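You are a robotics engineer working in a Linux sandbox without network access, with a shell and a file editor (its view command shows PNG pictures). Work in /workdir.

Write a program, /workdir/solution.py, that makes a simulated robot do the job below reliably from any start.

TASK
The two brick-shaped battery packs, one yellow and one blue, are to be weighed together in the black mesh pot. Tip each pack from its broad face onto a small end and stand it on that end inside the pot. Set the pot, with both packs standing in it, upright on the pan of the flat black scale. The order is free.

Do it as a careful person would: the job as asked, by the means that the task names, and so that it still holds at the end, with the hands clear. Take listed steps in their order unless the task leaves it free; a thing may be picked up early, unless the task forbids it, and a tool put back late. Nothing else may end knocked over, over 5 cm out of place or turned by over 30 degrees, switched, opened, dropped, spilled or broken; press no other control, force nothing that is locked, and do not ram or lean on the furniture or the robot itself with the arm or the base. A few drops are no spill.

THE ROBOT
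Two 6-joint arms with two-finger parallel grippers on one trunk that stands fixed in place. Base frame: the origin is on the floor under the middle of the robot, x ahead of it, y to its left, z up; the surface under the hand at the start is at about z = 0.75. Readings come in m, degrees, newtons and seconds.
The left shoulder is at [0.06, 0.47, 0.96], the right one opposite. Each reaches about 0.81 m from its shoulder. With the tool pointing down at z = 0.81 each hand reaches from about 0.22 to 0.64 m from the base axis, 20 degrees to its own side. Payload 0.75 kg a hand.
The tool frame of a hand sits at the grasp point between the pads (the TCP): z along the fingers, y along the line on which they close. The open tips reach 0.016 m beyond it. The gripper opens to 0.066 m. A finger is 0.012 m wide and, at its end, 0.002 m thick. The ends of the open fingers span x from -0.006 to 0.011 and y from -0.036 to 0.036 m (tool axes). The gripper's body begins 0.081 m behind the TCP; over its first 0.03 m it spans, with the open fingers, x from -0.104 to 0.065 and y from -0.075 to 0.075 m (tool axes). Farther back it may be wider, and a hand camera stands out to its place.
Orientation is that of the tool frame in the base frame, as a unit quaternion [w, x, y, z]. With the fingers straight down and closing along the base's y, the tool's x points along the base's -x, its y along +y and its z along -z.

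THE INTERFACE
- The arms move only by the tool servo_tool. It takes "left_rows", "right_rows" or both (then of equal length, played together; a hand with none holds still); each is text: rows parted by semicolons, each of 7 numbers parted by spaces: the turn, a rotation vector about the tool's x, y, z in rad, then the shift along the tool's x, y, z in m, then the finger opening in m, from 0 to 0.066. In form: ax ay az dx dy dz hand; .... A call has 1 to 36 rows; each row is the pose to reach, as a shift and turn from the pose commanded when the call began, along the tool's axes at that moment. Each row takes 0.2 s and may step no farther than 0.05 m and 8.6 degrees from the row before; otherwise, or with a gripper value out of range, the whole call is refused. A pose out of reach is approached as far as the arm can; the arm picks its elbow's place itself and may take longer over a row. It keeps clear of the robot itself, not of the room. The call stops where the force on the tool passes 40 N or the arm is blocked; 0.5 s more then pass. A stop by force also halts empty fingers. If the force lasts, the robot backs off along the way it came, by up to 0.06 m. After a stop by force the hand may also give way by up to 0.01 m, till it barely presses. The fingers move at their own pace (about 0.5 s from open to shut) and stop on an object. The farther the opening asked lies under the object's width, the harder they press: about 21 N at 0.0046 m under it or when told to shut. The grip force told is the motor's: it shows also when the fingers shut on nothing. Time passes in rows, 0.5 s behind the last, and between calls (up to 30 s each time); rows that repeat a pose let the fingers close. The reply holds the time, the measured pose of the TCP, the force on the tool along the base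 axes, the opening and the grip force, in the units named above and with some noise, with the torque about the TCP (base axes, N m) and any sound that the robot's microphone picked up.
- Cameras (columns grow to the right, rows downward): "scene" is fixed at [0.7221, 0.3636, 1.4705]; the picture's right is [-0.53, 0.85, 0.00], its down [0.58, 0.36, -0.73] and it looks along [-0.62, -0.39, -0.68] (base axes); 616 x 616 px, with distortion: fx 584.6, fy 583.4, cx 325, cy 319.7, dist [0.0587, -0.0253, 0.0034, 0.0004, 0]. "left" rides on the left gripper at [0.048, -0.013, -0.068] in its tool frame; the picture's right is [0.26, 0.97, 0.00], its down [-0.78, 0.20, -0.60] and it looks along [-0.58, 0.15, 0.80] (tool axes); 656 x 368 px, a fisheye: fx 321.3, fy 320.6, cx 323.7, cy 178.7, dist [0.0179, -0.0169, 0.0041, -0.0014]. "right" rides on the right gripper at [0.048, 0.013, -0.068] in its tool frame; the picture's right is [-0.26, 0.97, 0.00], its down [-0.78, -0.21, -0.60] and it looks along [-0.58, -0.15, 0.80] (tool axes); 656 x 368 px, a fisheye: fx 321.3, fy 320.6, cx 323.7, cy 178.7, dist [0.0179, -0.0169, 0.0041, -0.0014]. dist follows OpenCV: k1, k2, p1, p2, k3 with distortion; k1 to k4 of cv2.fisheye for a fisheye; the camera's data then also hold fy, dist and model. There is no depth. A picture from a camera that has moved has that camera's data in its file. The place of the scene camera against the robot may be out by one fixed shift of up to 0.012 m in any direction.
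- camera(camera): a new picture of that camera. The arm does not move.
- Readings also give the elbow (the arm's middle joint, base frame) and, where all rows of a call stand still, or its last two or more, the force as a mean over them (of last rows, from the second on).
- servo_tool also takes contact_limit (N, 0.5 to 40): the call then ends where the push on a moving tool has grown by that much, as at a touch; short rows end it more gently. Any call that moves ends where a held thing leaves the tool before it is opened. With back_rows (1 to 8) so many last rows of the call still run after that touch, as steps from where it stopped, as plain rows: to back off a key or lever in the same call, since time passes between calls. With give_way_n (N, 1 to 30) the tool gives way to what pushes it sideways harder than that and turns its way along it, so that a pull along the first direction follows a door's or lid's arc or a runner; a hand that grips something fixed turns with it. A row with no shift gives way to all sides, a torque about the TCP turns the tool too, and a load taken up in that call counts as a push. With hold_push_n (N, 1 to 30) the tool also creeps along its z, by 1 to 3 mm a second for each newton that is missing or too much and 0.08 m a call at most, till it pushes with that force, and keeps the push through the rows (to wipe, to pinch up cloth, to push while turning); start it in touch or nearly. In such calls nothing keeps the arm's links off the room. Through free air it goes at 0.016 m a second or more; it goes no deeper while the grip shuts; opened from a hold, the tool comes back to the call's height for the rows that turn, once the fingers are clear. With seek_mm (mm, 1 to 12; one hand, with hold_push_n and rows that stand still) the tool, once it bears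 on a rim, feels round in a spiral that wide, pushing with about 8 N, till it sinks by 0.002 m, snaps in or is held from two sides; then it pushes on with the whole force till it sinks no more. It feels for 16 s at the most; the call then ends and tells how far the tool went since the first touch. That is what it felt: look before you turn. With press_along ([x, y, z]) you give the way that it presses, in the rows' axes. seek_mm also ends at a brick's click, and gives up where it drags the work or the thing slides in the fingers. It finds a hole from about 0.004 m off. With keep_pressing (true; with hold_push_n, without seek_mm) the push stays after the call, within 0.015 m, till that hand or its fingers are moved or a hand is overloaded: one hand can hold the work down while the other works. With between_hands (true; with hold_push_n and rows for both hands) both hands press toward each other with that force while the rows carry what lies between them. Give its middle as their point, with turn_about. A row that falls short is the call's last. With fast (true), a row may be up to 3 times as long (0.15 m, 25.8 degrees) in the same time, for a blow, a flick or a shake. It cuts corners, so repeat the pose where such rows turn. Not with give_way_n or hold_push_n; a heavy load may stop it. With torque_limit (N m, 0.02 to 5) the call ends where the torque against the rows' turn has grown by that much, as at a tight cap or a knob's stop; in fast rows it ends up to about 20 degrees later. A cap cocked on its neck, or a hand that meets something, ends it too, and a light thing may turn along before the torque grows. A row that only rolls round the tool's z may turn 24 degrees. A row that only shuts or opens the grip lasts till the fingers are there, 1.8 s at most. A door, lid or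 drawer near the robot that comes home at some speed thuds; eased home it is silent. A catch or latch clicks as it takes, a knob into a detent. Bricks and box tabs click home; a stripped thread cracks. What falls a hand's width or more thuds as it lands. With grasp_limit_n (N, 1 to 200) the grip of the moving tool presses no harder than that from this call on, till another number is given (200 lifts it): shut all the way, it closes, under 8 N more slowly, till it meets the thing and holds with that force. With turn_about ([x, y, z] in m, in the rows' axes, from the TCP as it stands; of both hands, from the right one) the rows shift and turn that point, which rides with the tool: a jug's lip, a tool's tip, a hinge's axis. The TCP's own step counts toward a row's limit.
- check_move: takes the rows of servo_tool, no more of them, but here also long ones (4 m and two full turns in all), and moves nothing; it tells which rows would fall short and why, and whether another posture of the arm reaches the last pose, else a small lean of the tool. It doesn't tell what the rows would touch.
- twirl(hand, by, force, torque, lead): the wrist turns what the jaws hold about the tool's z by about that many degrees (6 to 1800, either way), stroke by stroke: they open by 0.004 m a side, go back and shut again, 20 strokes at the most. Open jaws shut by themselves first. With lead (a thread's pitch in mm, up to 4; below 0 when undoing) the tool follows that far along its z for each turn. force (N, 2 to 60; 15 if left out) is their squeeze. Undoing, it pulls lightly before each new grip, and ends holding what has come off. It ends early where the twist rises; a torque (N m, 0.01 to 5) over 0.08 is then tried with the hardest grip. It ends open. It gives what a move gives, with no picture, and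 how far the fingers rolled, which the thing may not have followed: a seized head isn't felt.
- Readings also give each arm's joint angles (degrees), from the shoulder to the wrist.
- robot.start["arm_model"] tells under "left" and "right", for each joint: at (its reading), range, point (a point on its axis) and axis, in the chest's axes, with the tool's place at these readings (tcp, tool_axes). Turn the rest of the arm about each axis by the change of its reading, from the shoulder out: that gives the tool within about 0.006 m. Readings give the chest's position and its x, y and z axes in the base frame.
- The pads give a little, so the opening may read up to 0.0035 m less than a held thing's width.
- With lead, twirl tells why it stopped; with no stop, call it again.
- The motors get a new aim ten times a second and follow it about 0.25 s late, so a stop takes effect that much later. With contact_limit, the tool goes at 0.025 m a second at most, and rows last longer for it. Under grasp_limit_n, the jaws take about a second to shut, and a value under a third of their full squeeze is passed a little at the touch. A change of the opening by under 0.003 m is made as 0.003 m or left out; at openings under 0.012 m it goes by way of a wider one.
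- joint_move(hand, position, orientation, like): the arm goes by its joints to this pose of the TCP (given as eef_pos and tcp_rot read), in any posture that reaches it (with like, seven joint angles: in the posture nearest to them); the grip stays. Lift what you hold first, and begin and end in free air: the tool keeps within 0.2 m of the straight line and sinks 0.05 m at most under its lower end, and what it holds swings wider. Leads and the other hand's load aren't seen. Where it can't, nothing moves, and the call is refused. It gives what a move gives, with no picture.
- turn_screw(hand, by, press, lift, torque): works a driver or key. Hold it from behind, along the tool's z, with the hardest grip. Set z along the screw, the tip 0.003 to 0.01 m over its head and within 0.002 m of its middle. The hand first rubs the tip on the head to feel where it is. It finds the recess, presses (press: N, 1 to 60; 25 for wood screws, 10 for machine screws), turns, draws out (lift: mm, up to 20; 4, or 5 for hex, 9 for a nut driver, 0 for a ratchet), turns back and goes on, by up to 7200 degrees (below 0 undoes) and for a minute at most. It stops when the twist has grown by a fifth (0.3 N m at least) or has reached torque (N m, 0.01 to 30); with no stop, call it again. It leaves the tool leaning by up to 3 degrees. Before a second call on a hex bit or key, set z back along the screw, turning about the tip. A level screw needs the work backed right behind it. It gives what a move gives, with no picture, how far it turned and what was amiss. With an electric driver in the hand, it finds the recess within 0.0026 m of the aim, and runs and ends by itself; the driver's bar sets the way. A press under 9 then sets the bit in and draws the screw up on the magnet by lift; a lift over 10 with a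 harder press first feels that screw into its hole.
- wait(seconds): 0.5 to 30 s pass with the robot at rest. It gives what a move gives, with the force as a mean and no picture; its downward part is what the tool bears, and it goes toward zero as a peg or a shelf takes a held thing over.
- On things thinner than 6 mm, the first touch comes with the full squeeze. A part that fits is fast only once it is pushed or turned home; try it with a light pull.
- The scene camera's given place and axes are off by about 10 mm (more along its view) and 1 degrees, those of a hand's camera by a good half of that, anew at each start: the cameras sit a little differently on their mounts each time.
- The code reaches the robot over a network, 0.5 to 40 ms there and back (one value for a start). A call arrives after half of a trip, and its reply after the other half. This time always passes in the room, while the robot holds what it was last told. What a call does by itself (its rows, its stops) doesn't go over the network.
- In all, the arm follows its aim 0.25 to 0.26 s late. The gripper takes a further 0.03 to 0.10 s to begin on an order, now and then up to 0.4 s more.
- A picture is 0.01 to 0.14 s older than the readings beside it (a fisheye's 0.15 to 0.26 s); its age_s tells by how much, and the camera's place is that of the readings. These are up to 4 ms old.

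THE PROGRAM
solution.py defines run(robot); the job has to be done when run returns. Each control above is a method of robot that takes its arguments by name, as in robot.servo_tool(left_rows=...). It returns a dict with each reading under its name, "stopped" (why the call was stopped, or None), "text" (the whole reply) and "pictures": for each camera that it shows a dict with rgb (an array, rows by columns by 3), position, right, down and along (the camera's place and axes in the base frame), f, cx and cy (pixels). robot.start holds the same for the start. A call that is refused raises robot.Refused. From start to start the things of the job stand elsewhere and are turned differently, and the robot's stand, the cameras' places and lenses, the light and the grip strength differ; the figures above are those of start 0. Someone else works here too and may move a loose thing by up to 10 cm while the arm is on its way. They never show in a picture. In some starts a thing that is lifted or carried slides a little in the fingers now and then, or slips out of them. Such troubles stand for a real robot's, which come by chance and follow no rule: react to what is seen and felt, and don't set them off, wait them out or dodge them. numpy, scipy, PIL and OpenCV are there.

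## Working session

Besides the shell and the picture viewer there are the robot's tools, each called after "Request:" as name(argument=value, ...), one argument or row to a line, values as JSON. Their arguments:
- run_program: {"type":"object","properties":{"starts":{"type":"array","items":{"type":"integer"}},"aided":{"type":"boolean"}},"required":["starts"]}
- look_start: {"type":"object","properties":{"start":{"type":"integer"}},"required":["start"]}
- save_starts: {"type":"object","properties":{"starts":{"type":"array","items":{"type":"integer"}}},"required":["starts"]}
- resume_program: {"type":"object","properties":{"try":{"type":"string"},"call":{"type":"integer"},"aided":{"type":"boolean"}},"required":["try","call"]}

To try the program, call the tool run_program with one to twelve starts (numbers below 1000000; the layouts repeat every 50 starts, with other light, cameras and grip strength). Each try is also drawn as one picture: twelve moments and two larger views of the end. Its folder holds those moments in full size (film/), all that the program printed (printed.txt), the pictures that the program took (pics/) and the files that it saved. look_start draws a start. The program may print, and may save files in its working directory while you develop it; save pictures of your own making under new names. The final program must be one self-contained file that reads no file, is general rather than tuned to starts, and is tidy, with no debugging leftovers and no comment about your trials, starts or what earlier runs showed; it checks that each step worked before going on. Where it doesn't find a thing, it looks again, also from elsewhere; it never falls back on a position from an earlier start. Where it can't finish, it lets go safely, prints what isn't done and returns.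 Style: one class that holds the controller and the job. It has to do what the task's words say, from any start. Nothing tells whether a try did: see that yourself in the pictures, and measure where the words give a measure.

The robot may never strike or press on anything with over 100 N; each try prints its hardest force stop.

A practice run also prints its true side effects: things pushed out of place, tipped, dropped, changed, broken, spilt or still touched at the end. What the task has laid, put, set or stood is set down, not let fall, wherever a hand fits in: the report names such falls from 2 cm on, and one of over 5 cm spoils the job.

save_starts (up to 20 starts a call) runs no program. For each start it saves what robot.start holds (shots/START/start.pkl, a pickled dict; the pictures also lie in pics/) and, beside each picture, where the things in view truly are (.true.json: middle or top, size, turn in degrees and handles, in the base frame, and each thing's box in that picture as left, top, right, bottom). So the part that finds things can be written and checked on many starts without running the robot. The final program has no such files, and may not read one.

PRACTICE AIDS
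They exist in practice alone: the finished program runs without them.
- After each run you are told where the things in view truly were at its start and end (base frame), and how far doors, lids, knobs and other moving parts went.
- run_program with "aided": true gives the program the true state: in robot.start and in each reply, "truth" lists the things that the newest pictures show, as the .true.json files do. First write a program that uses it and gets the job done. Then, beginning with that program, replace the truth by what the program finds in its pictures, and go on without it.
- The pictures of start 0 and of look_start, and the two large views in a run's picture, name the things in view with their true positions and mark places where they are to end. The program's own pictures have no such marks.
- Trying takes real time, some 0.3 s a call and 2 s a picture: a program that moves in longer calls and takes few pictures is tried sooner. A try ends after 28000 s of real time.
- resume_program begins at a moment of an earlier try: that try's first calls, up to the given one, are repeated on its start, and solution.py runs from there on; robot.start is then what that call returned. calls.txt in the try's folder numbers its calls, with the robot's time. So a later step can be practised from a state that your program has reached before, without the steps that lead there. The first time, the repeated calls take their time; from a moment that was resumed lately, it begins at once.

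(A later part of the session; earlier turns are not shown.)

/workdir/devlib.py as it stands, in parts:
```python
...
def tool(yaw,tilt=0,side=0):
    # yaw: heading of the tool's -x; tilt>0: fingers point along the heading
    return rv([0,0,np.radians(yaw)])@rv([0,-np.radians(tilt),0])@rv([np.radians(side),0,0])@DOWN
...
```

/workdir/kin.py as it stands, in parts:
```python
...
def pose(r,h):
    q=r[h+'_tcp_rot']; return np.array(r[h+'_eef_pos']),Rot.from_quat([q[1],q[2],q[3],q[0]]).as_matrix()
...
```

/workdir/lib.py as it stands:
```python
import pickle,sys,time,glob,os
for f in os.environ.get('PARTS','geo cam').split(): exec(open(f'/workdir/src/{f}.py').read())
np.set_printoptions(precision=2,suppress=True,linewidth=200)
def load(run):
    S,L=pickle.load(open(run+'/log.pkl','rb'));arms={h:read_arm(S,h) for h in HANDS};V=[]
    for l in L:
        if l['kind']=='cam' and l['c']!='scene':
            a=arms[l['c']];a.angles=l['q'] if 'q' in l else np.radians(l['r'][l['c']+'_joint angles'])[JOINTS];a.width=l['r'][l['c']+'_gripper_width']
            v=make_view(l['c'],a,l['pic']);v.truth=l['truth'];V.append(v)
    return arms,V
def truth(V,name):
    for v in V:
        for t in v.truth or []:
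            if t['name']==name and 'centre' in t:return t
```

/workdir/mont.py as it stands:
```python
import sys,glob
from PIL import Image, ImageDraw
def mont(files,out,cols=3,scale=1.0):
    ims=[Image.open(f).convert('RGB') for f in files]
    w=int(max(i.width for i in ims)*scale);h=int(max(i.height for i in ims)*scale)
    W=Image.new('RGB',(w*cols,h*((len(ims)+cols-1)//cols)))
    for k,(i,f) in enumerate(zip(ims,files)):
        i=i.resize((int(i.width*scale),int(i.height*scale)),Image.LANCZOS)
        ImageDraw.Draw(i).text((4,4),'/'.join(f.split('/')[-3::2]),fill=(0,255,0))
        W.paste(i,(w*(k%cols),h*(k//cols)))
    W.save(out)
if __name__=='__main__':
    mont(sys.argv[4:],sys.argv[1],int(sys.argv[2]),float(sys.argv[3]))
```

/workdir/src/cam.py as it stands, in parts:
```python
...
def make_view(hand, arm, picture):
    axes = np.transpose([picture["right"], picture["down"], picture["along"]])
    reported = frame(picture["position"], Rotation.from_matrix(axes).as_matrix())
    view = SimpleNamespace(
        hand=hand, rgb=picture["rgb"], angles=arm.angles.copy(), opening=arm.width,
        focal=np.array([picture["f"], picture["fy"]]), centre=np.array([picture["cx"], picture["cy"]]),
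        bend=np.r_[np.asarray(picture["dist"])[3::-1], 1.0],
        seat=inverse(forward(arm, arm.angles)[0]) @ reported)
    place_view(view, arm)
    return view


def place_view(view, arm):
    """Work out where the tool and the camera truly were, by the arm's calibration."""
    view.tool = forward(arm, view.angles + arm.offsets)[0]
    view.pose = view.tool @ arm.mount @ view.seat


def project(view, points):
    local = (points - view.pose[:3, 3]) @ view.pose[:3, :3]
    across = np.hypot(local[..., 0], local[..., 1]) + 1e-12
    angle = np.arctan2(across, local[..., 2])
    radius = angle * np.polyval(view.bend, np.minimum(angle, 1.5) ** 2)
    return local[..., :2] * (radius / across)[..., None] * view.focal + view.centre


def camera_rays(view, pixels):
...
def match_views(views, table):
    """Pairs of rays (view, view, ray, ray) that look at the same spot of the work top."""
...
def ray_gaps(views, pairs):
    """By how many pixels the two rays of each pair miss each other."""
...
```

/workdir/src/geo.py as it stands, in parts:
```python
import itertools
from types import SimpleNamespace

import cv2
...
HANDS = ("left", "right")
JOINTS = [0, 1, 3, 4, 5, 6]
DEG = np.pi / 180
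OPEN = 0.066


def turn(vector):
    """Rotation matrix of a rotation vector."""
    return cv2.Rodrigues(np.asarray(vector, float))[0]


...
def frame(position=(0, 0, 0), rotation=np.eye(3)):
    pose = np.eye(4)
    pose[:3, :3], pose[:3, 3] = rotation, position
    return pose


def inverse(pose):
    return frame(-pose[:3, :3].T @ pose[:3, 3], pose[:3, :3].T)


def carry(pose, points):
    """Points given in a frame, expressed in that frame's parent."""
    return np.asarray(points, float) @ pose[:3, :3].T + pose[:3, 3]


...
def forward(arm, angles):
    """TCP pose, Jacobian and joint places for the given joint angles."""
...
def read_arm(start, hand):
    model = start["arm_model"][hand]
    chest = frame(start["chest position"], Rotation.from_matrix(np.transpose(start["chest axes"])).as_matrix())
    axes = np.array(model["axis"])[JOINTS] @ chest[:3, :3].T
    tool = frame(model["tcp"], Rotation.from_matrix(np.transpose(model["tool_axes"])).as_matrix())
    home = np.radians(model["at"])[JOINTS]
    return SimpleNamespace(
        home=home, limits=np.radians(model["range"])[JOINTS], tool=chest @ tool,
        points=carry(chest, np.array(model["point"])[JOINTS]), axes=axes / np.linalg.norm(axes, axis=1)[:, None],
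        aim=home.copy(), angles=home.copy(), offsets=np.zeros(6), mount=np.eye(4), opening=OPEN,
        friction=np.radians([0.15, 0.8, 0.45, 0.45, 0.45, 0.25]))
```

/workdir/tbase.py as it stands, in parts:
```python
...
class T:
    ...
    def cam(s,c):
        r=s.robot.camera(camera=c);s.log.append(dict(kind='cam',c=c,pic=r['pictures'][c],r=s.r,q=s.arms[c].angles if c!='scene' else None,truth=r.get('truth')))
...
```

View /workdir/m.png

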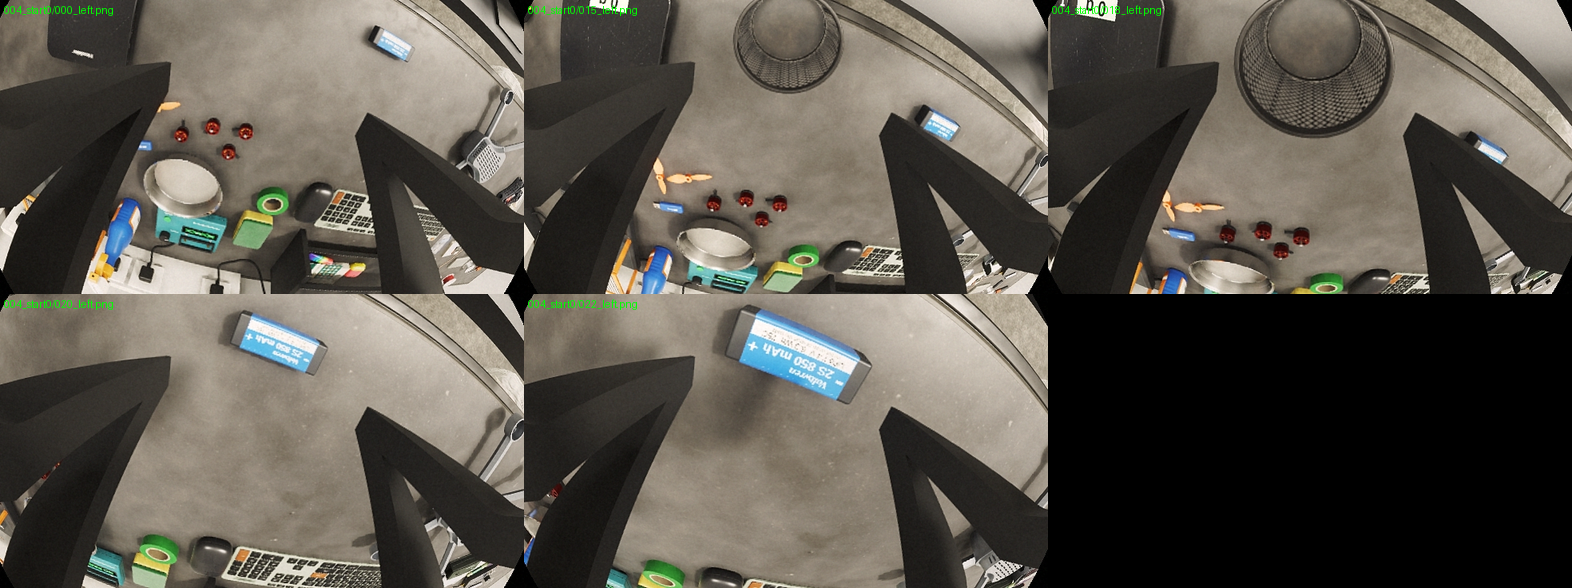

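View /workdir/m0.png

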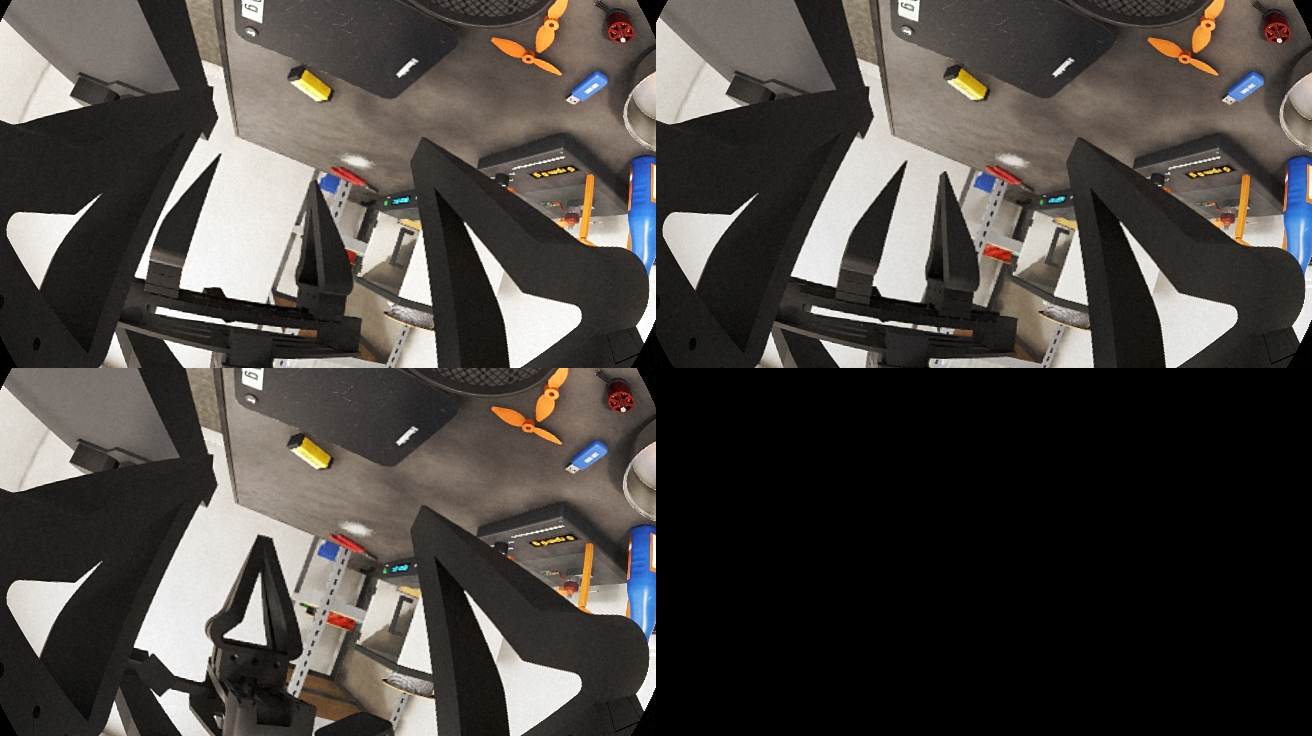

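```bash
cd /workdir; cat > fing.py <<'E'
from lib import *
run='runs/005_start6'
S,L=pickle.load(open(run+'/log.pkl','rb'));arms,_=pickle.load(open(run+'/cal.pkl','rb'))
C=[l for l in L if l['kind']=='cam' and l['c']=='left']
ims=[]
for l in C[-8:]:
    a=arms['left'];a.angles=np.radians(l['r']['left_joint angles'])[JOINTS];a.width=l['r']['left_gripper_width']
    v=make_view('left',a,l['pic']);b=arms['right'];T=forward(b,np.radians(l['r']['right_joint angles'])[JOINTS]+b.offsets)[0]
    c=carry(inverse(T),v.pose[:3,3]);print(c*1000,l['r']['right_gripper_width'])
    u,z=np.meshgrid(np.arange(-.075,.075,.00025),np.arange(-.1,.03,.00025))
    P=np.stack([0*u,u,z],-1) if abs(c[0])>abs(c[1]) else np.stack([u,0*u+np.sign(c[1])*l['r']['right_gripper_width']/2,z],-1)
    px=project(v,carry(T,P)).astype('f4');im=cv2.remap(v.rgb,px[...,0],px[...,1],cv2.INTER_CUBIC);im=np.uint8((im/255.)**.6*255)
    for k in range(0,600,40):im[:,k+20]=im[:,k+20]*.5+np.array([127,0,0])
    for k in range(0,520,40):im[k]=im[k]*.5+np.array([127,0,0])
    im[400]=(0,255,0);im[:,300]=(0,255,0)
    ims.append(im)
cv2.imwrite('m.png',np.vstack([np.hstack(ims[2:5]),np.hstack(ims[5:8])])[...,::-1])
E
python fing.py
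```

```text
[-212.68  585.27  -48.21] 0.066
[-156.27  586.1   -79.98] 0.066
[-157.5   683.24  -40.59] 0.066
[-111.51  721.14  -53.82] 0.066
[ -8.36 479.06 -84.65] 0.066
[-200.3    41.35  -56.28] 0.066
[-199.89   42.49  -55.51] 0.0259
[ 42.77 199.79 -51.97] 0.0
```

View /workdir/m.png

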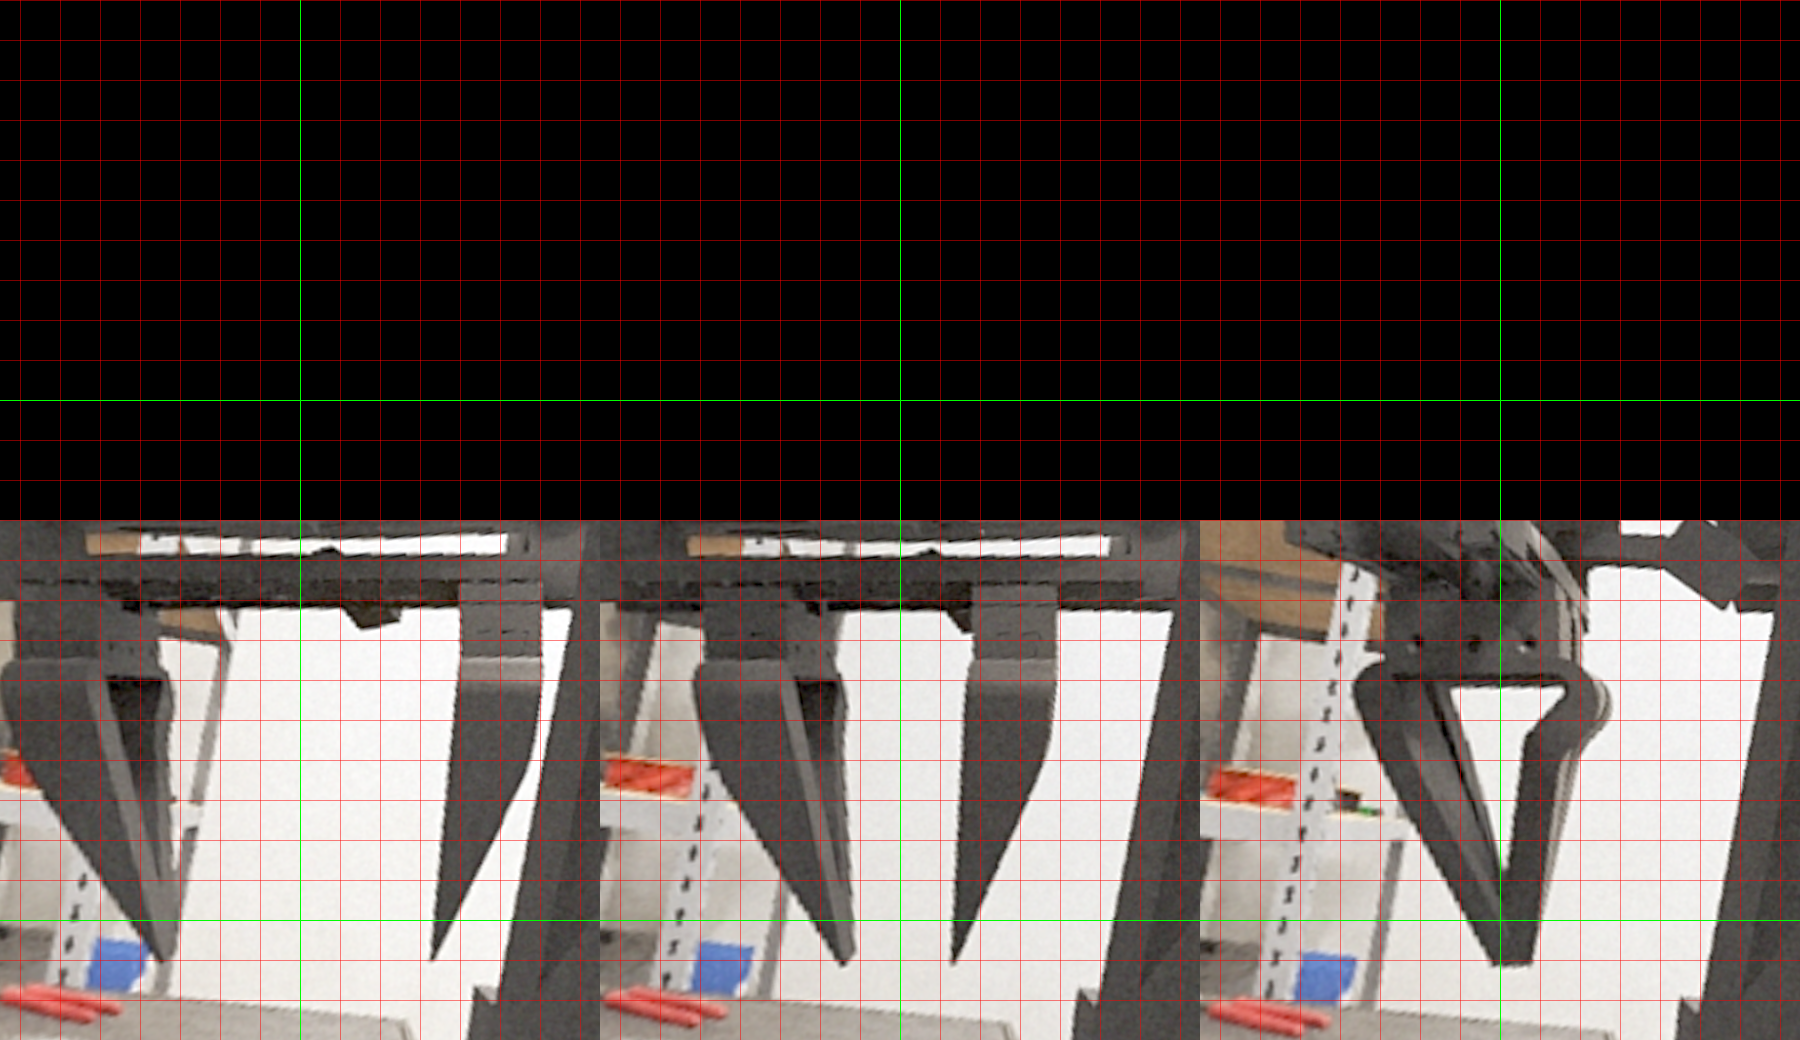

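```bash
cd /workdir; cat > fing2.py <<'E'
from lib import *
ims=[]
for run in ['runs/005_start0','runs/005_start6','runs/006_start1','runs/006_start3']:
    arms,V=pickle.load(open(run+'/cal.pkl','rb'));row=[]
    for h in HANDS:
        vs=[v for v in V if v.hand==h];im=np.percentile([v.rgb for v in vs],70,axis=0).astype('f4');v=vs[0]
        print(run,h,carry(inverse(v.tool),v.pose[:3,3])*1000,arms[h].offsets/DEG)
        for s in(-1,1):
            x,z=np.meshgrid(np.arange(-.025,.02,.0002),np.arange(-.025,.025,.0002))
            px=project(v,carry(v.tool,np.stack([x,0*x+s*v.opening/2,z],-1))).astype('f4')
            o=cv2.remap(im,px[...,0],px[...,1],cv2.INTER_LINEAR);o=np.uint8((o/255)**.6*255)
            o[::25]=o[::25]*.5+[127,0,0];o[:,::25]=o[:,::25]*.5+[127,0,0];o[125]=o[:,125]=(0,255,0);row.append(o)
    ims.append(np.hstack(row))
cv2.imwrite('m.png',cv2.resize(np.vstack(ims),None,fx=1.3,fy=1.3)[...,::-1])
E
python fing2.py
```

```text
runs/005_start0 left [ 38.5  -13.35 -59.9 ] [-1.35  0.15  0.25  3.08 -0.62  3.95]
runs/005_start0 right [ 50.44  17.5  -81.25] [-1.38  0.19 -0.12  4.15 -0.51 -6.83]
runs/005_start6 left [ 47.12 -10.13 -73.81] [-0.3   0.04 -0.19  0.17  0.71  2.29]
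runs/005_start6 right [ 48.33   6.33 -73.98] [-0.67  0.09 -0.32  2.06  0.73 -2.36]
runs/006_start1 left [ 55.39 -13.71 -78.63] [-0.33  0.33 -0.45  0.34  1.22 -1.28]
runs/006_start1 right [ 39.98   7.58 -57.97] [ 0.38 -0.1  -0.19 -1.92  1.73  3.05]
runs/006_start3 left [ 53.82 -11.61 -79.33] [ 0.59  0.5   0.28 -2.34  0.63  3.36]
runs/006_start3 right [ 41.17  15.73 -69.83] [-0.28  0.05  0.53  0.17  0.8   2.63]
```

View /workdir/m.png

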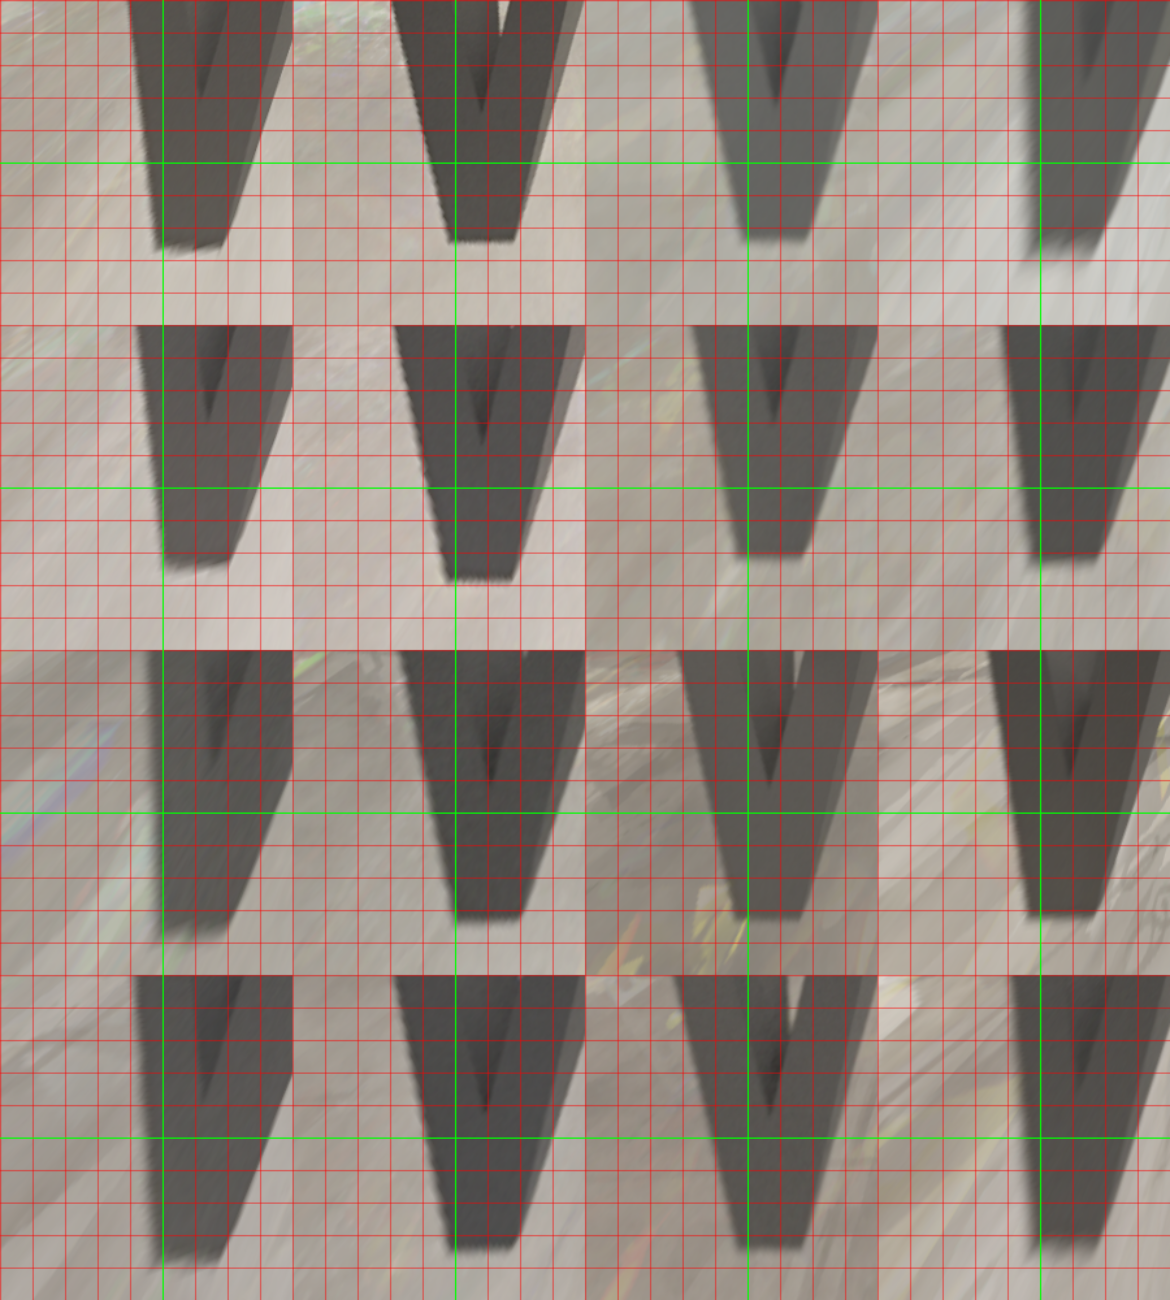

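```bash
cd /workdir; cat > src/cal.py <<'E'


# ---------------------------------------------------------------- outlines

def sample(image, pixels):
    flat = pixels.reshape(len(pixels), -1, 2).astype(np.float32)
    values = cv2.remap(image, flat, None, cv2.INTER_LINEAR, borderValue=0)
    return values.reshape(pixels.shape[:-1] + image.shape[2:])


def strokes(corners, count):
    """Points along a chain of straight lines, each paired with a point just ahead of it."""
    corners = np.asarray(corners, float)
    along = np.linspace(0.12, 0.88, count)[:, None, None] + np.array([[0.0], [0.01]])
    return np.concatenate([a + (b - a) * along for a, b in zip(corners, corners[1:])])


def finger_sections(opening):
    """The corners of both fingers, level by level from the tips, in the tool frame."""
    levels = [np.interp(np.linspace(0, 0.092, 24), FINGER[:, 0], column) for column in FINGER.T]
    return np.array([[[(x, side * (opening / 2 + y), TIP - back) for x in (low, high) for y in (inner, outer)]
                      for back, low, high, inner, outer in zip(*levels)] for side in (-1, 1)])


def clear_mask(view):
    """1 where the picture shows the room, 0 where the fingers or the lens's edge hide it."""
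    mask = np.zeros(view.rgb.shape[:2], np.uint8)
    cv2.circle(mask, np.int32(view.centre).tolist(), 335, 1, -1)
    for finger in project(view, carry(view.tool, finger_sections(view.opening))):
        for level in range(len(finger) - 1):
            cv2.fillConvexPoly(mask, cv2.convexHull(np.int32(finger[level:level + 2].reshape(-1, 2))), 0)
    return cv2.erode(mask, np.ones((9, 9), np.uint8), borderValue=0).astype(np.float32)


def find_edges(view, outline, reach, pattern):
    """Across each stroke of an outline: its normal, where the pattern fits best, and how well."""
    pixels = project(view, outline)
    along = pixels[:, 1] - pixels[:, 0]
    along /= np.linalg.norm(along, axis=1, keepdims=True) + 1e-12
    normal = along[:, ::-1] * [1, -1]
    steps = np.arange(-reach - 4, reach + 4.1, 0.5)
    grid = (pixels[:, None, None, 0] + normal[:, None, None] * steps[:, None, None]
            + along[:, None, None] * np.arange(-2.0, 2.1)[:, None])
    response = pattern(sample(view.shade, grid).mean(2))[:, 8:-8]
    best = response[:, 1:-1].argmax(1) + 1
    before, peak, after = (response[np.arange(len(best)), best + k] for k in (-1, 0, 1))
    shift = steps[8 + best] + np.clip(0.25 * (after - before) / np.maximum(2 * peak - before - after, 1e-6), -0.5, 0.5)
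    spot = pixels[:, 0] + normal * shift[:, None]
    seen = sample(view.clear, np.stack([pixels[:, 0], spot], 1)).min(1) > 0.9
    return normal, spot, np.where(seen, np.maximum(peak, 1e-6), 0)


def any_step(profiles):
    return np.abs(cv2.filter2D(profiles, -1, np.float32([[-1, -2, -1, 0, 1, 2, 1]]) / 4))


def snap(views, outline, guess, spread, reaches, pattern=any_step):
    """Fit an outline's parameters to the edges in the pictures; also tell what share of it lies on edges."""
    scaled = np.zeros(len(guess))
    for reach in reaches:
        marks = [find_edges(view, outline(guess + scaled * spread), reach, pattern) for view in views]
        strength = np.concatenate([mark[2] for mark in marks])

        def gaps(values):
            points = outline(guess + values * spread)[:, 0]
            return np.concatenate([((project(view, points) - spot) * normal).sum(1)
                                   for view, (normal, spot, _) in zip(views, marks)])

        for _ in range(2):
            weight = np.minimum(strength / 0.1, 1) / np.hypot(1, gaps(scaled) / (0.25 * reach)) / (0.5 * reach)
            scaled = least_squares(lambda values: np.r_[gaps(values) * weight, values], scaled, max_nfev=2).x
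    hits = (np.abs(gaps(scaled)) < 1.2) & (strength > 0.04)
    return guess + scaled * spread, hits.sum() / max((strength > 0).sum(), 0.5 * len(marks[0][2]))


# ---------------------------------------------------------------- calibration

def find_fingertips(views):
    """The pixels of one hand's fingertip corners, from pictures in which only the room changes."""
    view = copy(views[0])
    view.shade = np.percentile([other.shade for other in views], 70, axis=0).astype(np.float32)
    view.clear = np.ones_like(view.shade)
    fingers = finger_sections(view.opening)
    outline = np.concatenate([strokes([finger[4, 0], finger[0, 0], finger[0, 2], finger[0, 3], finger[4, 3]], 8)
                              for finger in fingers])
    shift, share = snap([view], lambda shift: carry(view.tool, outline + shift), np.zeros(3), 0.005, (14, 8, 4, 2, 2))
    return project(view, carry(view.tool, fingers[:, 0] + shift)), share


def calibrate(arms, views, pairs, fingertips, scales):
    """Fit each arm's joint offsets and camera mount, so that all pictures tell the same."""
    spread = np.r_[np.radians([1, 1, 1, 3, 1.5, 4]), [0.006] * 3, [0.5 * DEG] * 3]
    first = {hand: next(view for view in views if view.hand == hand) for hand in HANDS}

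    def apply(scaled):
        for hand, values in zip(HANDS, scaled.reshape(2, -1)):
            arm, lens = arms[hand], first[hand].seat[:3, 3]
            arm.scaled, values = values.copy(), values * spread
            arm.offsets, arm.mount = values[:6], frame(lens + values[6:9], turn(values[9:])) @ frame(-lens)
        for view in views:
            place_view(view, arms[view.hand])

    def misses(scaled, weight):
        apply(scaled)
        tips = [project(first[hand], carry(first[hand].tool, finger_sections(first[hand].opening)[:, 0])) - pixels
                for hand, pixels in fingertips.items()]
        return np.r_[ray_gaps(views, pairs) * weight, np.ravel(tips) * 2, scaled]

    scaled = np.concatenate([arms[hand].scaled for hand in HANDS])
    for scale in scales:
        apply(scaled)
        weight = 0.5 / scale / (1 + (0.5 * ray_gaps(views, pairs) / scale) ** 2)
        scaled = least_squares(misses, scaled, args=(weight,), max_nfev=3).x
    apply(scaled)
    return (np.abs(ray_gaps(views, pairs)) < 1.5).sum()
E
python - <<'E'
import re
s=open('/workdir/src/geo.py').read()
s=s.replace("import itertools\n","import itertools\nfrom copy import copy\n")
s=s.replace("OPEN = 0.066\n","""OPEN = 0.066
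TABLE = 0.75
TIP = 0.012
# A finger's cross section: distance from the tip, least and greatest x, inner and outer face.
FINGER = np.array([[0, -1, 9, 0, 1], [50, -19, 18, 4.5, 25], [64, -26, 28, 6, 27], [92, -26, 28, 7, 27]]) / 1000
""")
s=s.replace("offsets=np.zeros(6),","scaled=np.zeros(12), offsets=np.zeros(6),")
open('/workdir/src/geo.py','w').write(s)
s=open('/workdir/src/cam.py').read()
s=s.replace('''opening=arm.width,
''','''opening=arm.width,
        shade=np.log(picture["rgb"].astype(np.float32).mean(2) + 20),
''')
open('/workdir/src/cam.py','w').write(s)
s=open('/workdir/lib.py').read().replace("'geo cam'","'geo cam cal'");open('/workdir/lib.py','w').write(s)
E
cat > c2.py <<'E'
from lib import *
for run in sys.argv[1:]:
    arms,V=load(run);V=V[:58];t=time.time();pairs=match_views(V,.75)
    n=calibrate(arms,V,pairs,{},(20,8,3,1.5));m0={h:arms[h].scaled[6:9]*6 for h in HANDS}
    F={h:find_fingertips([v for v in V if v.hand==h]) for h in HANDS}
    n2=calibrate(arms,V,pairs,{h:F[h][0] for h in HANDS},(2,1,1))
    print(run,len(pairs[0]),n,n2,[F[h][1] for h in HANDS],time.time()-t)
    for h in HANDS:print(h,arms[h].offsets/DEG,arms[h].scaled[6:9]*6,'moved',arms[h].scaled[6:9]*6-m0[h])
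    P=np.array([v.pose for v in V]);A,B=P[pairs[0]],P[pairs[1]];a=np.einsum('nij,nj->ni',A[:,:3,:3],pairs[2]);b=np.einsum('nij,nj->ni',B[:,:3,:3],pairs[3]);g=abs(ray_gaps(V,pairs))
    n=np.cross(a,b);s=(np.cross(B[:,:3,3]-A[:,:3,3],b)*n).sum(1)/(n*n).sum(1);X=A[:,:3,3]+a*s[:,None];ok=(g<1)&(np.linalg.norm(n,axis=1)>.25)
    c=truth(V,'parts scale')['centre'];m=ok&(abs(X[:,0]-c[0])<.1)&(abs(X[:,1]-c[1])<.075);print('scale z',m.sum(),np.percentile(X[m,2],[25,50,75])*1000)
    for v in V:v.clear=clear_mask(v)
    pickle.dump((arms,V),open(run+'/cal.pkl','wb'))
    ims=[]
    for h in HANDS:
        vs=[v for v in V if v.hand==h];im=np.uint8(np.clip(np.percentile([v.rgb for v in vs],70,axis=0)*1.5,0,255));v=vs[0]
        im[cv2.morphologyEx(v.clear,cv2.MORPH_GRADIENT,np.ones((2,2)))>0]=(0,255,0)
        for u in project(v,carry(v.tool,finger_sections(v.opening)[:,:5])).reshape(-1,2):im[int(u[1]+.5),int(u[0]+.5)]=(255,0,0)
        ims.append(im)
    cv2.imwrite(run+'/tips.png',np.hstack(ims)[...,::-1])
E
python c2.py runs/005_start0 runs/005_start6 runs/006_start1 runs/006_start3; python mont.py m.png 1 1.2 runs/00[56]*/tips.png
```

```text
runs/005_start0 12965 10600 10584 [np.float64(0.78125), np.float64(1.0)] 8.34517502784729
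left [-1.35  0.2   0.22  3.07 -0.61  3.95] [-9.85 -0.91  8.07] moved [-0.28 -0.12 -0.37]
right [-1.39  0.19 -0.12  4.15 -0.51 -6.83] [  2.83   5.5  -12.89] moved [-0.1   0.14 -0.24]
scale z 2118 [767.61 768.65 769.8 ]
runs/005_start6 14551 12085 12075 [np.float64(0.890625), np.float64(0.984375)] 8.399290323257446
left [-0.25  0.19 -0.28  0.12  0.75  2.26] [-1.07  3.69 -7.01] moved [-0.48  0.59 -1.56]
right [-0.73  0.01 -0.25  2.1   0.71 -2.36] [ 1.59 -5.68 -4.54] moved [ 0.6  -0.04  0.97]
scale z 1766 [771.34 772.34 773.65]
runs/006_start1 1971 1644 1567 [np.float64(0.828125), np.float64(0.96875)] 2.445404052734375
left [-0.26  0.64 -0.48  0.44  1.44 -0.87] [  5.7   -0.6  -16.18] moved [-1.03  0.36 -5.76]
right [ 0.41 -0.15 -0.03 -1.82  2.08  3.32] [-6.87 -5.02  6.  ] moved [ 0.67 -0.51 -4.24]
scale z 84 [773.22 774.8  776.87]
runs/006_start3 1614 1394 1333 [np.float64(0.859375), np.float64(1.0)] 2.5565261840820312
left [ 0.56 -0.01  1.08 -1.89  0.91  3.86] [  6.35   0.87 -17.17] moved [-0.24  0.68 -6.47]
right [0.26 0.04 0.44 0.29 1.22 2.85] [-6.94  2.7  -6.83] moved [ 0.   -0.29 -5.26]
scale z 85 [766.89 768.75 771.56]
```

View /workdir/m.png

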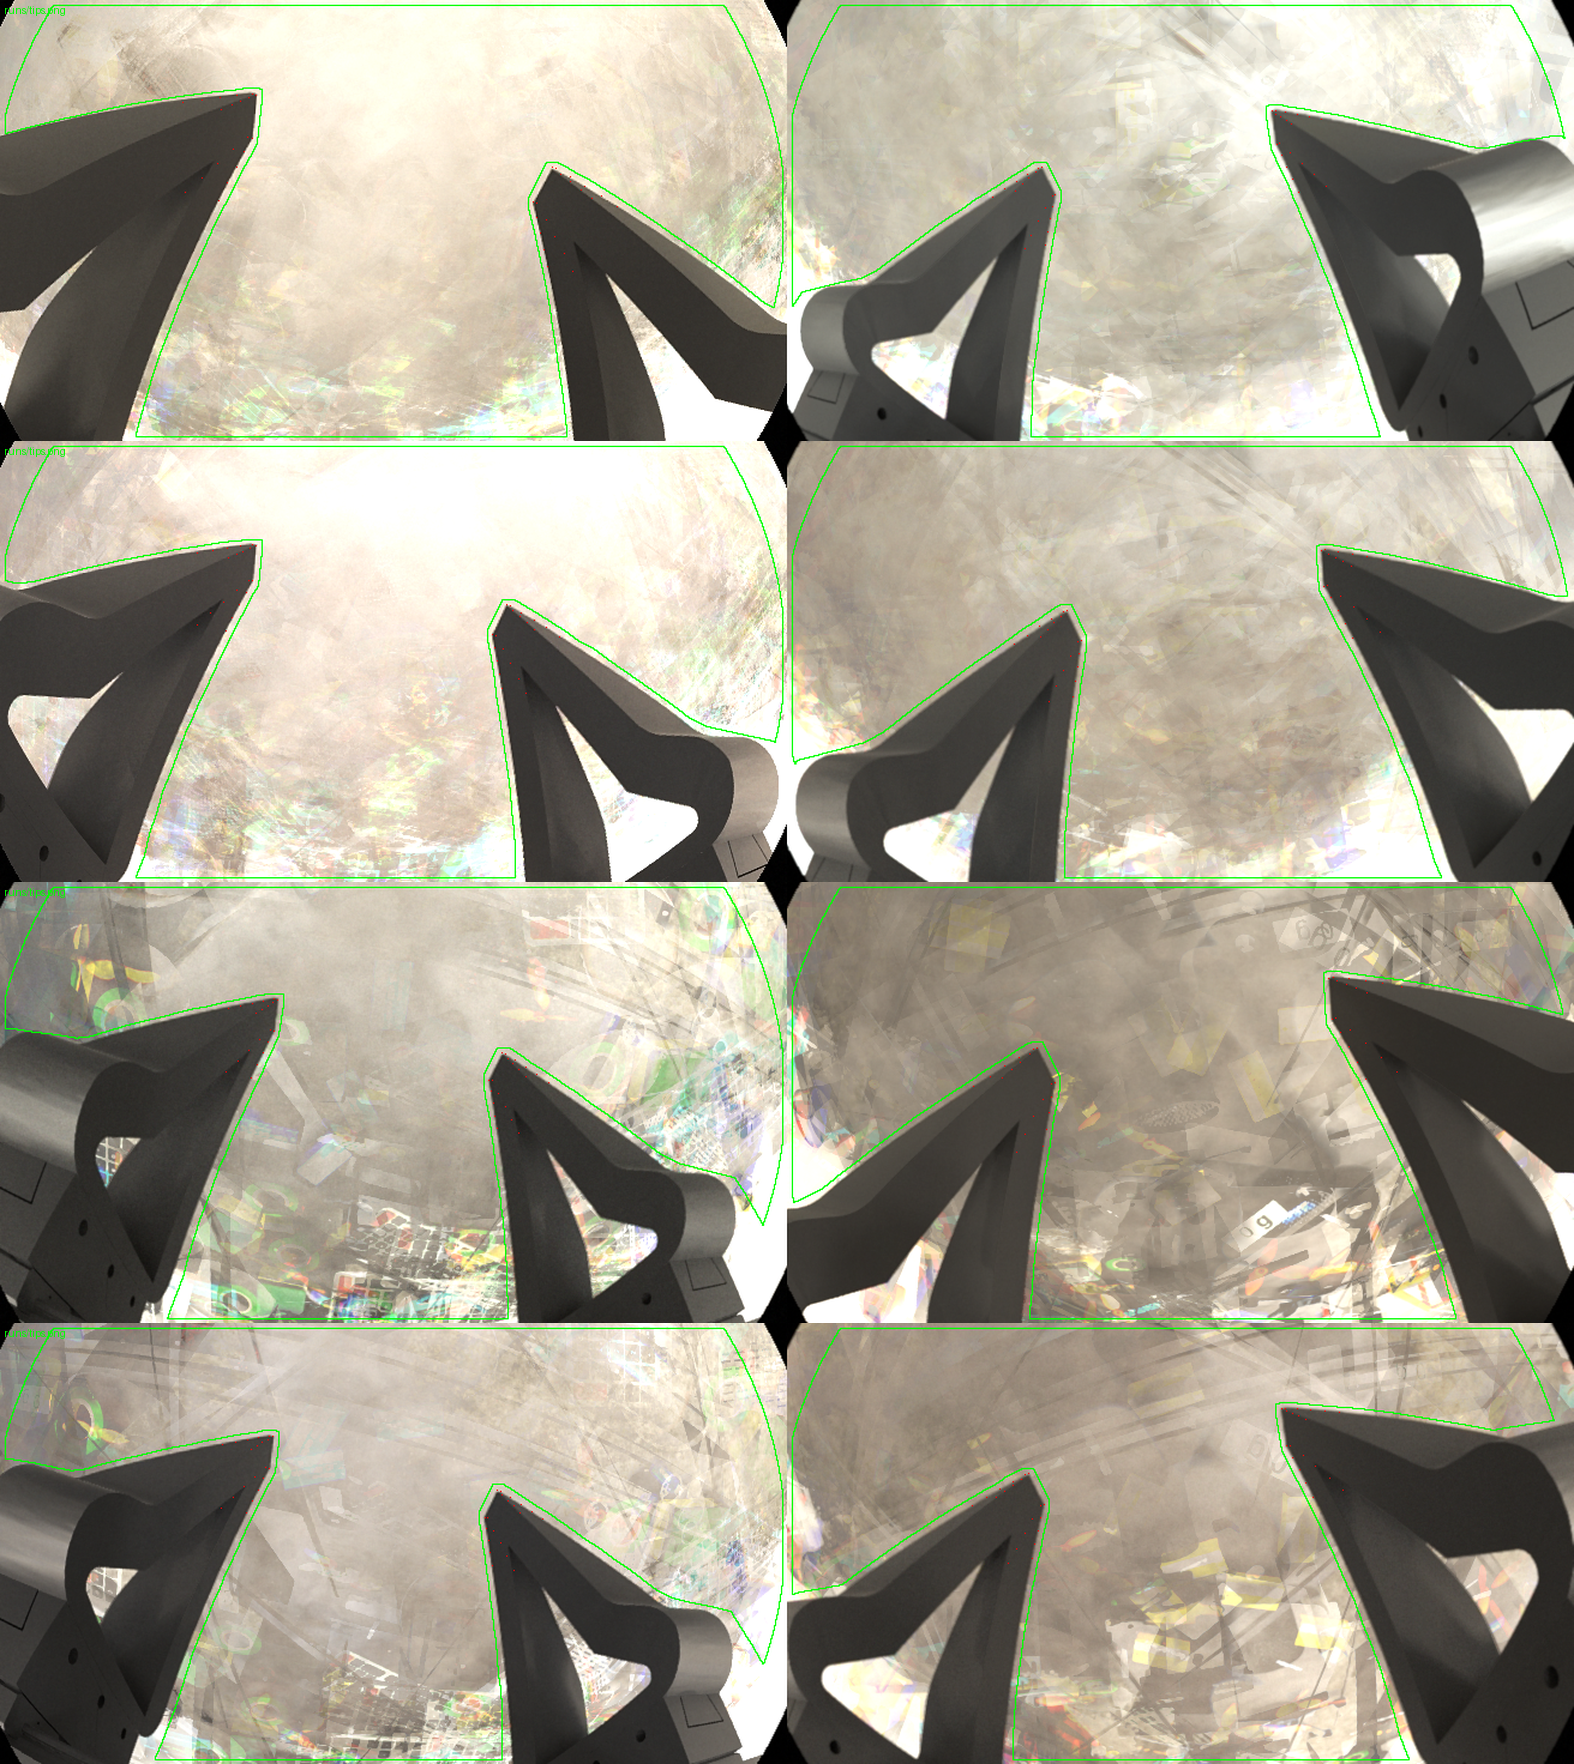

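```bash
cd /workdir; cat > c3.py <<'E'
from lib import *
def grav(a,q):
    P,J,pl=forward(a,q);ax=J[3:].T
    M=[(1,(pl[1]+pl[2])/2,.8),(2,(pl[2]+pl[4])/2,.7),(4,carry(P,(-.01,0,-.12)),.9)]
    t=np.zeros(6)
    for last,c,m in M:
        for j in range(last+1 if last<4 else 6):t[j]+=np.cross(c-pl[j],[0,0,-9.8*m])@ax[j]
    return t
BASE=np.r_[np.radians([1,1,1,3,1.5,4]),[.006]*3,[.5*DEG]*3]
EX={'none':[],'focal':[.01,3,3,.02],'comp':np.radians([.01,.3,.3,1,1,3]),'gsign':[.5*DEG]*6,'dir':[.3*DEG]*6,'gain':[.02]*6,'link':[.005]*6,'base':[.005]*3+[.01]*3,'tool':[.005]*3}
for run in sys.argv[1:]:
    arms,V=pickle.load(open(run+'/cal.pkl','rb'));pairs=match_views(V,.75)
    ok=abs(ray_gaps(V,pairs))<3;ok&=np.random.RandomState(0).rand(len(ok))<4000/len(ok);pairs=[p[ok] for p in pairs]
    px=[np.array([project(SimpleNamespace(**{**vars(V[i]),'pose':np.eye(4)}),r) for i,r in zip(pairs[k],pairs[k+2])]) for k in(0,1)]
    first={h:next(v for v in V if v.hand==h) for h in HANDS};F={h:project(v,carry(v.tool,finger_sections(v.opening)[:,0])) for h,v in first.items()}
    prev={h:arms[h].home for h in HANDS}
    for v in V:v.g=grav(arms[v.hand],v.angles);v.d=np.sign(v.angles-prev[v.hand]);prev[v.hand]=v.angles;v.f0=v.focal.copy();v.c0=v.centre.copy();v.b0=v.bend.copy()
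    hs=np.array([v.hand for v in V]);x0={h:arms[h].scaled.copy() for h in HANDS};P0={h:arms[h].points.copy() for h in HANDS};T0={h:arms[h].tool.copy() for h in HANDS}
    print(run,len(pairs[0]))
    for name,ex in EX.items():
        SP=np.r_[BASE,ex]
        def f(x):
            pr=[p.copy() for p in pairs]
            for h,y in zip(HANDS,x.reshape(2,-1)*SP):
                a=arms[h];e=y[12:];c=first[h].seat[:3,3];mount=frame(c+y[6:9],turn(y[9:12]))@frame(-c);a.points=P0[h].copy();a.tool=T0[h].copy()
                if name=='link':
                    for j in range(1,6):
                        d=P0[h][j]-P0[h][j-1];d/=np.linalg.norm(d);a.points[j:]+=d*e[j];a.tool[:3,3]+=d*e[j]
                for v in V:
                    if v.hand!=h:continue
                    q=v.angles+y[:6]
                    if name=='comp':q=q+e*v.g
                    if name=='gsign':q=q+e*np.tanh(v.g/.1)
                    if name=='dir':q=q+e*v.d
                    if name=='gain':q=q+e*(v.angles-a.home)
                    v.tool=forward(a,q)[0]
                    if name=='base':v.tool=frame(e[:3]+a.points[0],turn(e[3:]))@frame(-a.points[0])@v.tool
                    if name=='tool':v.tool=v.tool@frame(e)
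                    v.pose=v.tool@mount@v.seat
                    v.focal,v.centre,v.bend=(v.f0*(1+e[0]),v.c0+e[1:3],v.b0+[0,0,0,e[3],0]) if name=='focal' else (v.f0,v.c0,v.b0)
                if name=='focal':
                    for k in(0,1):m=hs[pairs[k]]==h;pr[k+2][m]=camera_rays(first[h],px[k][m])
            g=ray_gaps(V,pr)/.4
            tips=[project(v,carry(v.tool,finger_sections(v.opening)[:,0]))-F[h] for h,v in first.items()]
            f.pr=pr
            return np.r_[np.sign(g)*np.sqrt(2*np.log1p(g*g/2)),np.ravel(tips)*4,x]
        r=least_squares(f,np.concatenate([np.r_[x0[h],np.zeros(len(ex))] for h in HANDS]),max_nfev=10);f(r.x);pr=f.pr
        P=np.array([v.pose for v in V]);A,B=P[pr[0]],P[pr[1]];a=np.einsum('nij,nj->ni',A[:,:3,:3],pr[2]);b=np.einsum('nij,nj->ni',B[:,:3,:3],pr[3])
        n=np.cross(a,b);s=(np.cross(B[:,:3,3]-A[:,:3,3],b)*n).sum(1)/(n*n).sum(1);X=A[:,:3,3]+a*s[:,None];c=truth(V,'parts scale')['centre'];m=(np.linalg.norm(n,axis=1)>.25)&(abs(X[:,0]-c[0])<.1)&(abs(X[:,1]-c[1])<.075)
        u={'focal':[100,1,1,100],'gain':100,'link':1000,'base':[1000]*3+[57]*3,'tool':1000}.get(name,1/DEG);y=(r.x.reshape(2,-1)*SP)[:,12:]*u
        print('  %-6s cost %.0f z %.1f'%(name,r.cost,np.median(X[m,2])*1000),y[0],y[1])
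E
(python c3.py runs/005_start0 runs/006_start1 > o1.txt &  python c3.py runs/005_start6 runs/006_start3 > o2.txt; wait); cat o1.txt o2.txt
```

```text
runs/005_start0 3544
  none   cost 2537 z 769.1 [] []
  focal  cost 2529 z 768.9 [ 0.22 -0.23  0.42 -0.23] [ 0.06 -0.67  0.26 -0.  ]
  comp   cost 2500 z 770.9 [-0.    0.07  0.12  0.19 -0.14 -0.28] [ 0.    0.01  0.02 -0.06 -0.03 -1.06]
  gsign  cost 2531 z 769.1 [0.   0.02 0.05 0.01 0.   0.18] [-0.    0.03 -0.04  0.    0.03 -0.06]
  dir    cost 2352 z 769.3 [-0.02  0.02 -0.04 -0.04 -0.04 -0.04] [-0.   -0.02 -0.06 -0.04 -0.02  0.01]
  gain   cost 2462 z 770.5 [ 0.04 -0.15 -0.56 -0.3  -0.1  -0.03] [-0.18 -0.55 -0.52 -0.26 -0.22 -0.07]
  link   cost 2452 z 772.1 [ 0.   -3.21 -0.87 -1.42 -1.45  0.25] [-0.    3.19 -2.05 -0.3  -0.17 -0.45]
  base   cost 2484 z 770.6 [-0.    2.32 -0.51  0.15 -0.22  0.29] [ 0.   -2.32  0.51 -0.04  0.22 -0.3 ]
  tool   cost 2523 z 769.2 [0.19 0.14 0.84] [ 0.01 -0.2   0.05]
runs/006_start1 1756
  none   cost 1394 z 774.5 [] []
  focal  cost 1144 z 770.5 [-0.42  1.21  1.05  1.09] [ 1.13 -1.92  3.18 -0.03]
  comp   cost 1063 z 779.0 [ 0.    0.11 -0.45 -0.59 -0.45 -1.27] [-0.    0.01 -0.54 -0.87 -0.93 -1.74]
  gsign  cost 1133 z 777.8 [ 0.    0.04 -0.1  -0.09 -0.12 -0.27] [ 0.   -0.12  0.03 -0.13 -0.21 -0.45]
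  dir    cost 1172 z 778.8 [-0.04  0.02 -0.03  0.    0.02 -0.01] [ 0.03 -0.03 -0.08 -0.    0.06  0.08]
  gain   cost 1130 z 775.2 [-0.2   2.03  0.97  0.53  0.96  0.13] [-0.6   0.72  1.37  0.97  1.41  0.13]
  link   cost 1071 z 762.3 [-0.    4.17 -3.59 -0.83 -0.8   3.99] [-0.   -4.17  5.48  4.33  4.21  7.69]
  base   cost 1385 z 772.2 [ 0.12 -4.72  1.82 -0.18 -0.2  -0.02] [-0.12  4.72 -1.82 -0.21  0.2   0.04]
  tool   cost 1076 z 772.4 [0.97 0.13 4.75] [-0.8  -0.07  4.05]
runs/005_start6 3598
  none   cost 2399 z 772.9 [] []
  focal  cost 2382 z 772.8 [-0.17 -0.16  0.09  0.28] [ 0.1  -0.4  -0.19 -0.18]
  comp   cost 2296 z 770.5 [ 0.   -0.03 -0.01  0.09 -0.29 -1.6 ] [ 0.   -0.02 -0.09  0.47  0.04  2.67]
  gsign  cost 2367 z 772.1 [ 0.    0.04 -0.05  0.01 -0.02 -0.11] [-0.   -0.   -0.04  0.05  0.02  0.29]
  dir    cost 2273 z 772.5 [ 0.   -0.01 -0.   -0.02  0.01  0.01] [ 0.   -0.03 -0.04 -0.05 -0.05  0.  ]
  gain   cost 2282 z 770.0 [-0.13 -0.45 -0.15 -0.16  0.17  0.01] [-0.3  -0.39 -0.08 -0.62 -0.14 -0.14]
  link   cost 2348 z 772.6 [-0.   -0.84 -1.63 -0.23 -0.08  0.46] [-0.    0.83  0.4   0.49  0.63 -0.77]
  base   cost 2343 z 772.8 [-0.49 -0.22  0.18  0.2  -0.49  0.08] [ 0.49  0.22 -0.19 -0.24  0.48 -0.18]
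  tool   cost 2346 z 773.5 [ 0.34 -0.35  1.15] [-0.21  0.01 -1.01]
runs/006_start3 1488
  none   cost 1172 z 772.4 [] []
  focal  cost 968 z 765.6 [ 0.02 -0.78  4.37  0.87] [ 1.08 -1.42  5.42 -0.35]
  comp   cost 920 z 774.9 [ 0.    0.01 -0.07 -1.06 -0.7  -0.09] [-0.    0.04 -0.07 -0.98 -0.63 -0.22]
  gsign  cost 808 z 774.5 [-0.   -0.28  0.23 -0.28 -0.07  0.36] [ 0.   -0.14  0.13 -0.21 -0.11 -0.05]
  dir    cost 991 z 770.8 [ 0.06 -0.05 -0.19  0.18 -0.1  -0.  ] [ 0.03 -0.07 -0.05  0.07  0.   -0.03]
  gain   cost 922 z 771.1 [-1.29 -0.57 -0.95  0.49  0.29 -0.14] [-1.23 -0.96 -0.44  0.8   0.53 -0.05]
  link   cost 918 z 761.3 [ 0.    4.73 -0.32  0.67  0.67  5.03] [-0.   -4.73  1.71  0.88  1.1   5.36]
  base   cost 1167 z 771.2 [-0.76 -5.16 -0.54  0.02 -0.62 -0.2 ] [0.76 5.16 0.54 0.09 0.62 0.04]
  tool   cost 917 z 765.9 [0.22 0.23 4.59] [-0.39  0.23  4.55]
```

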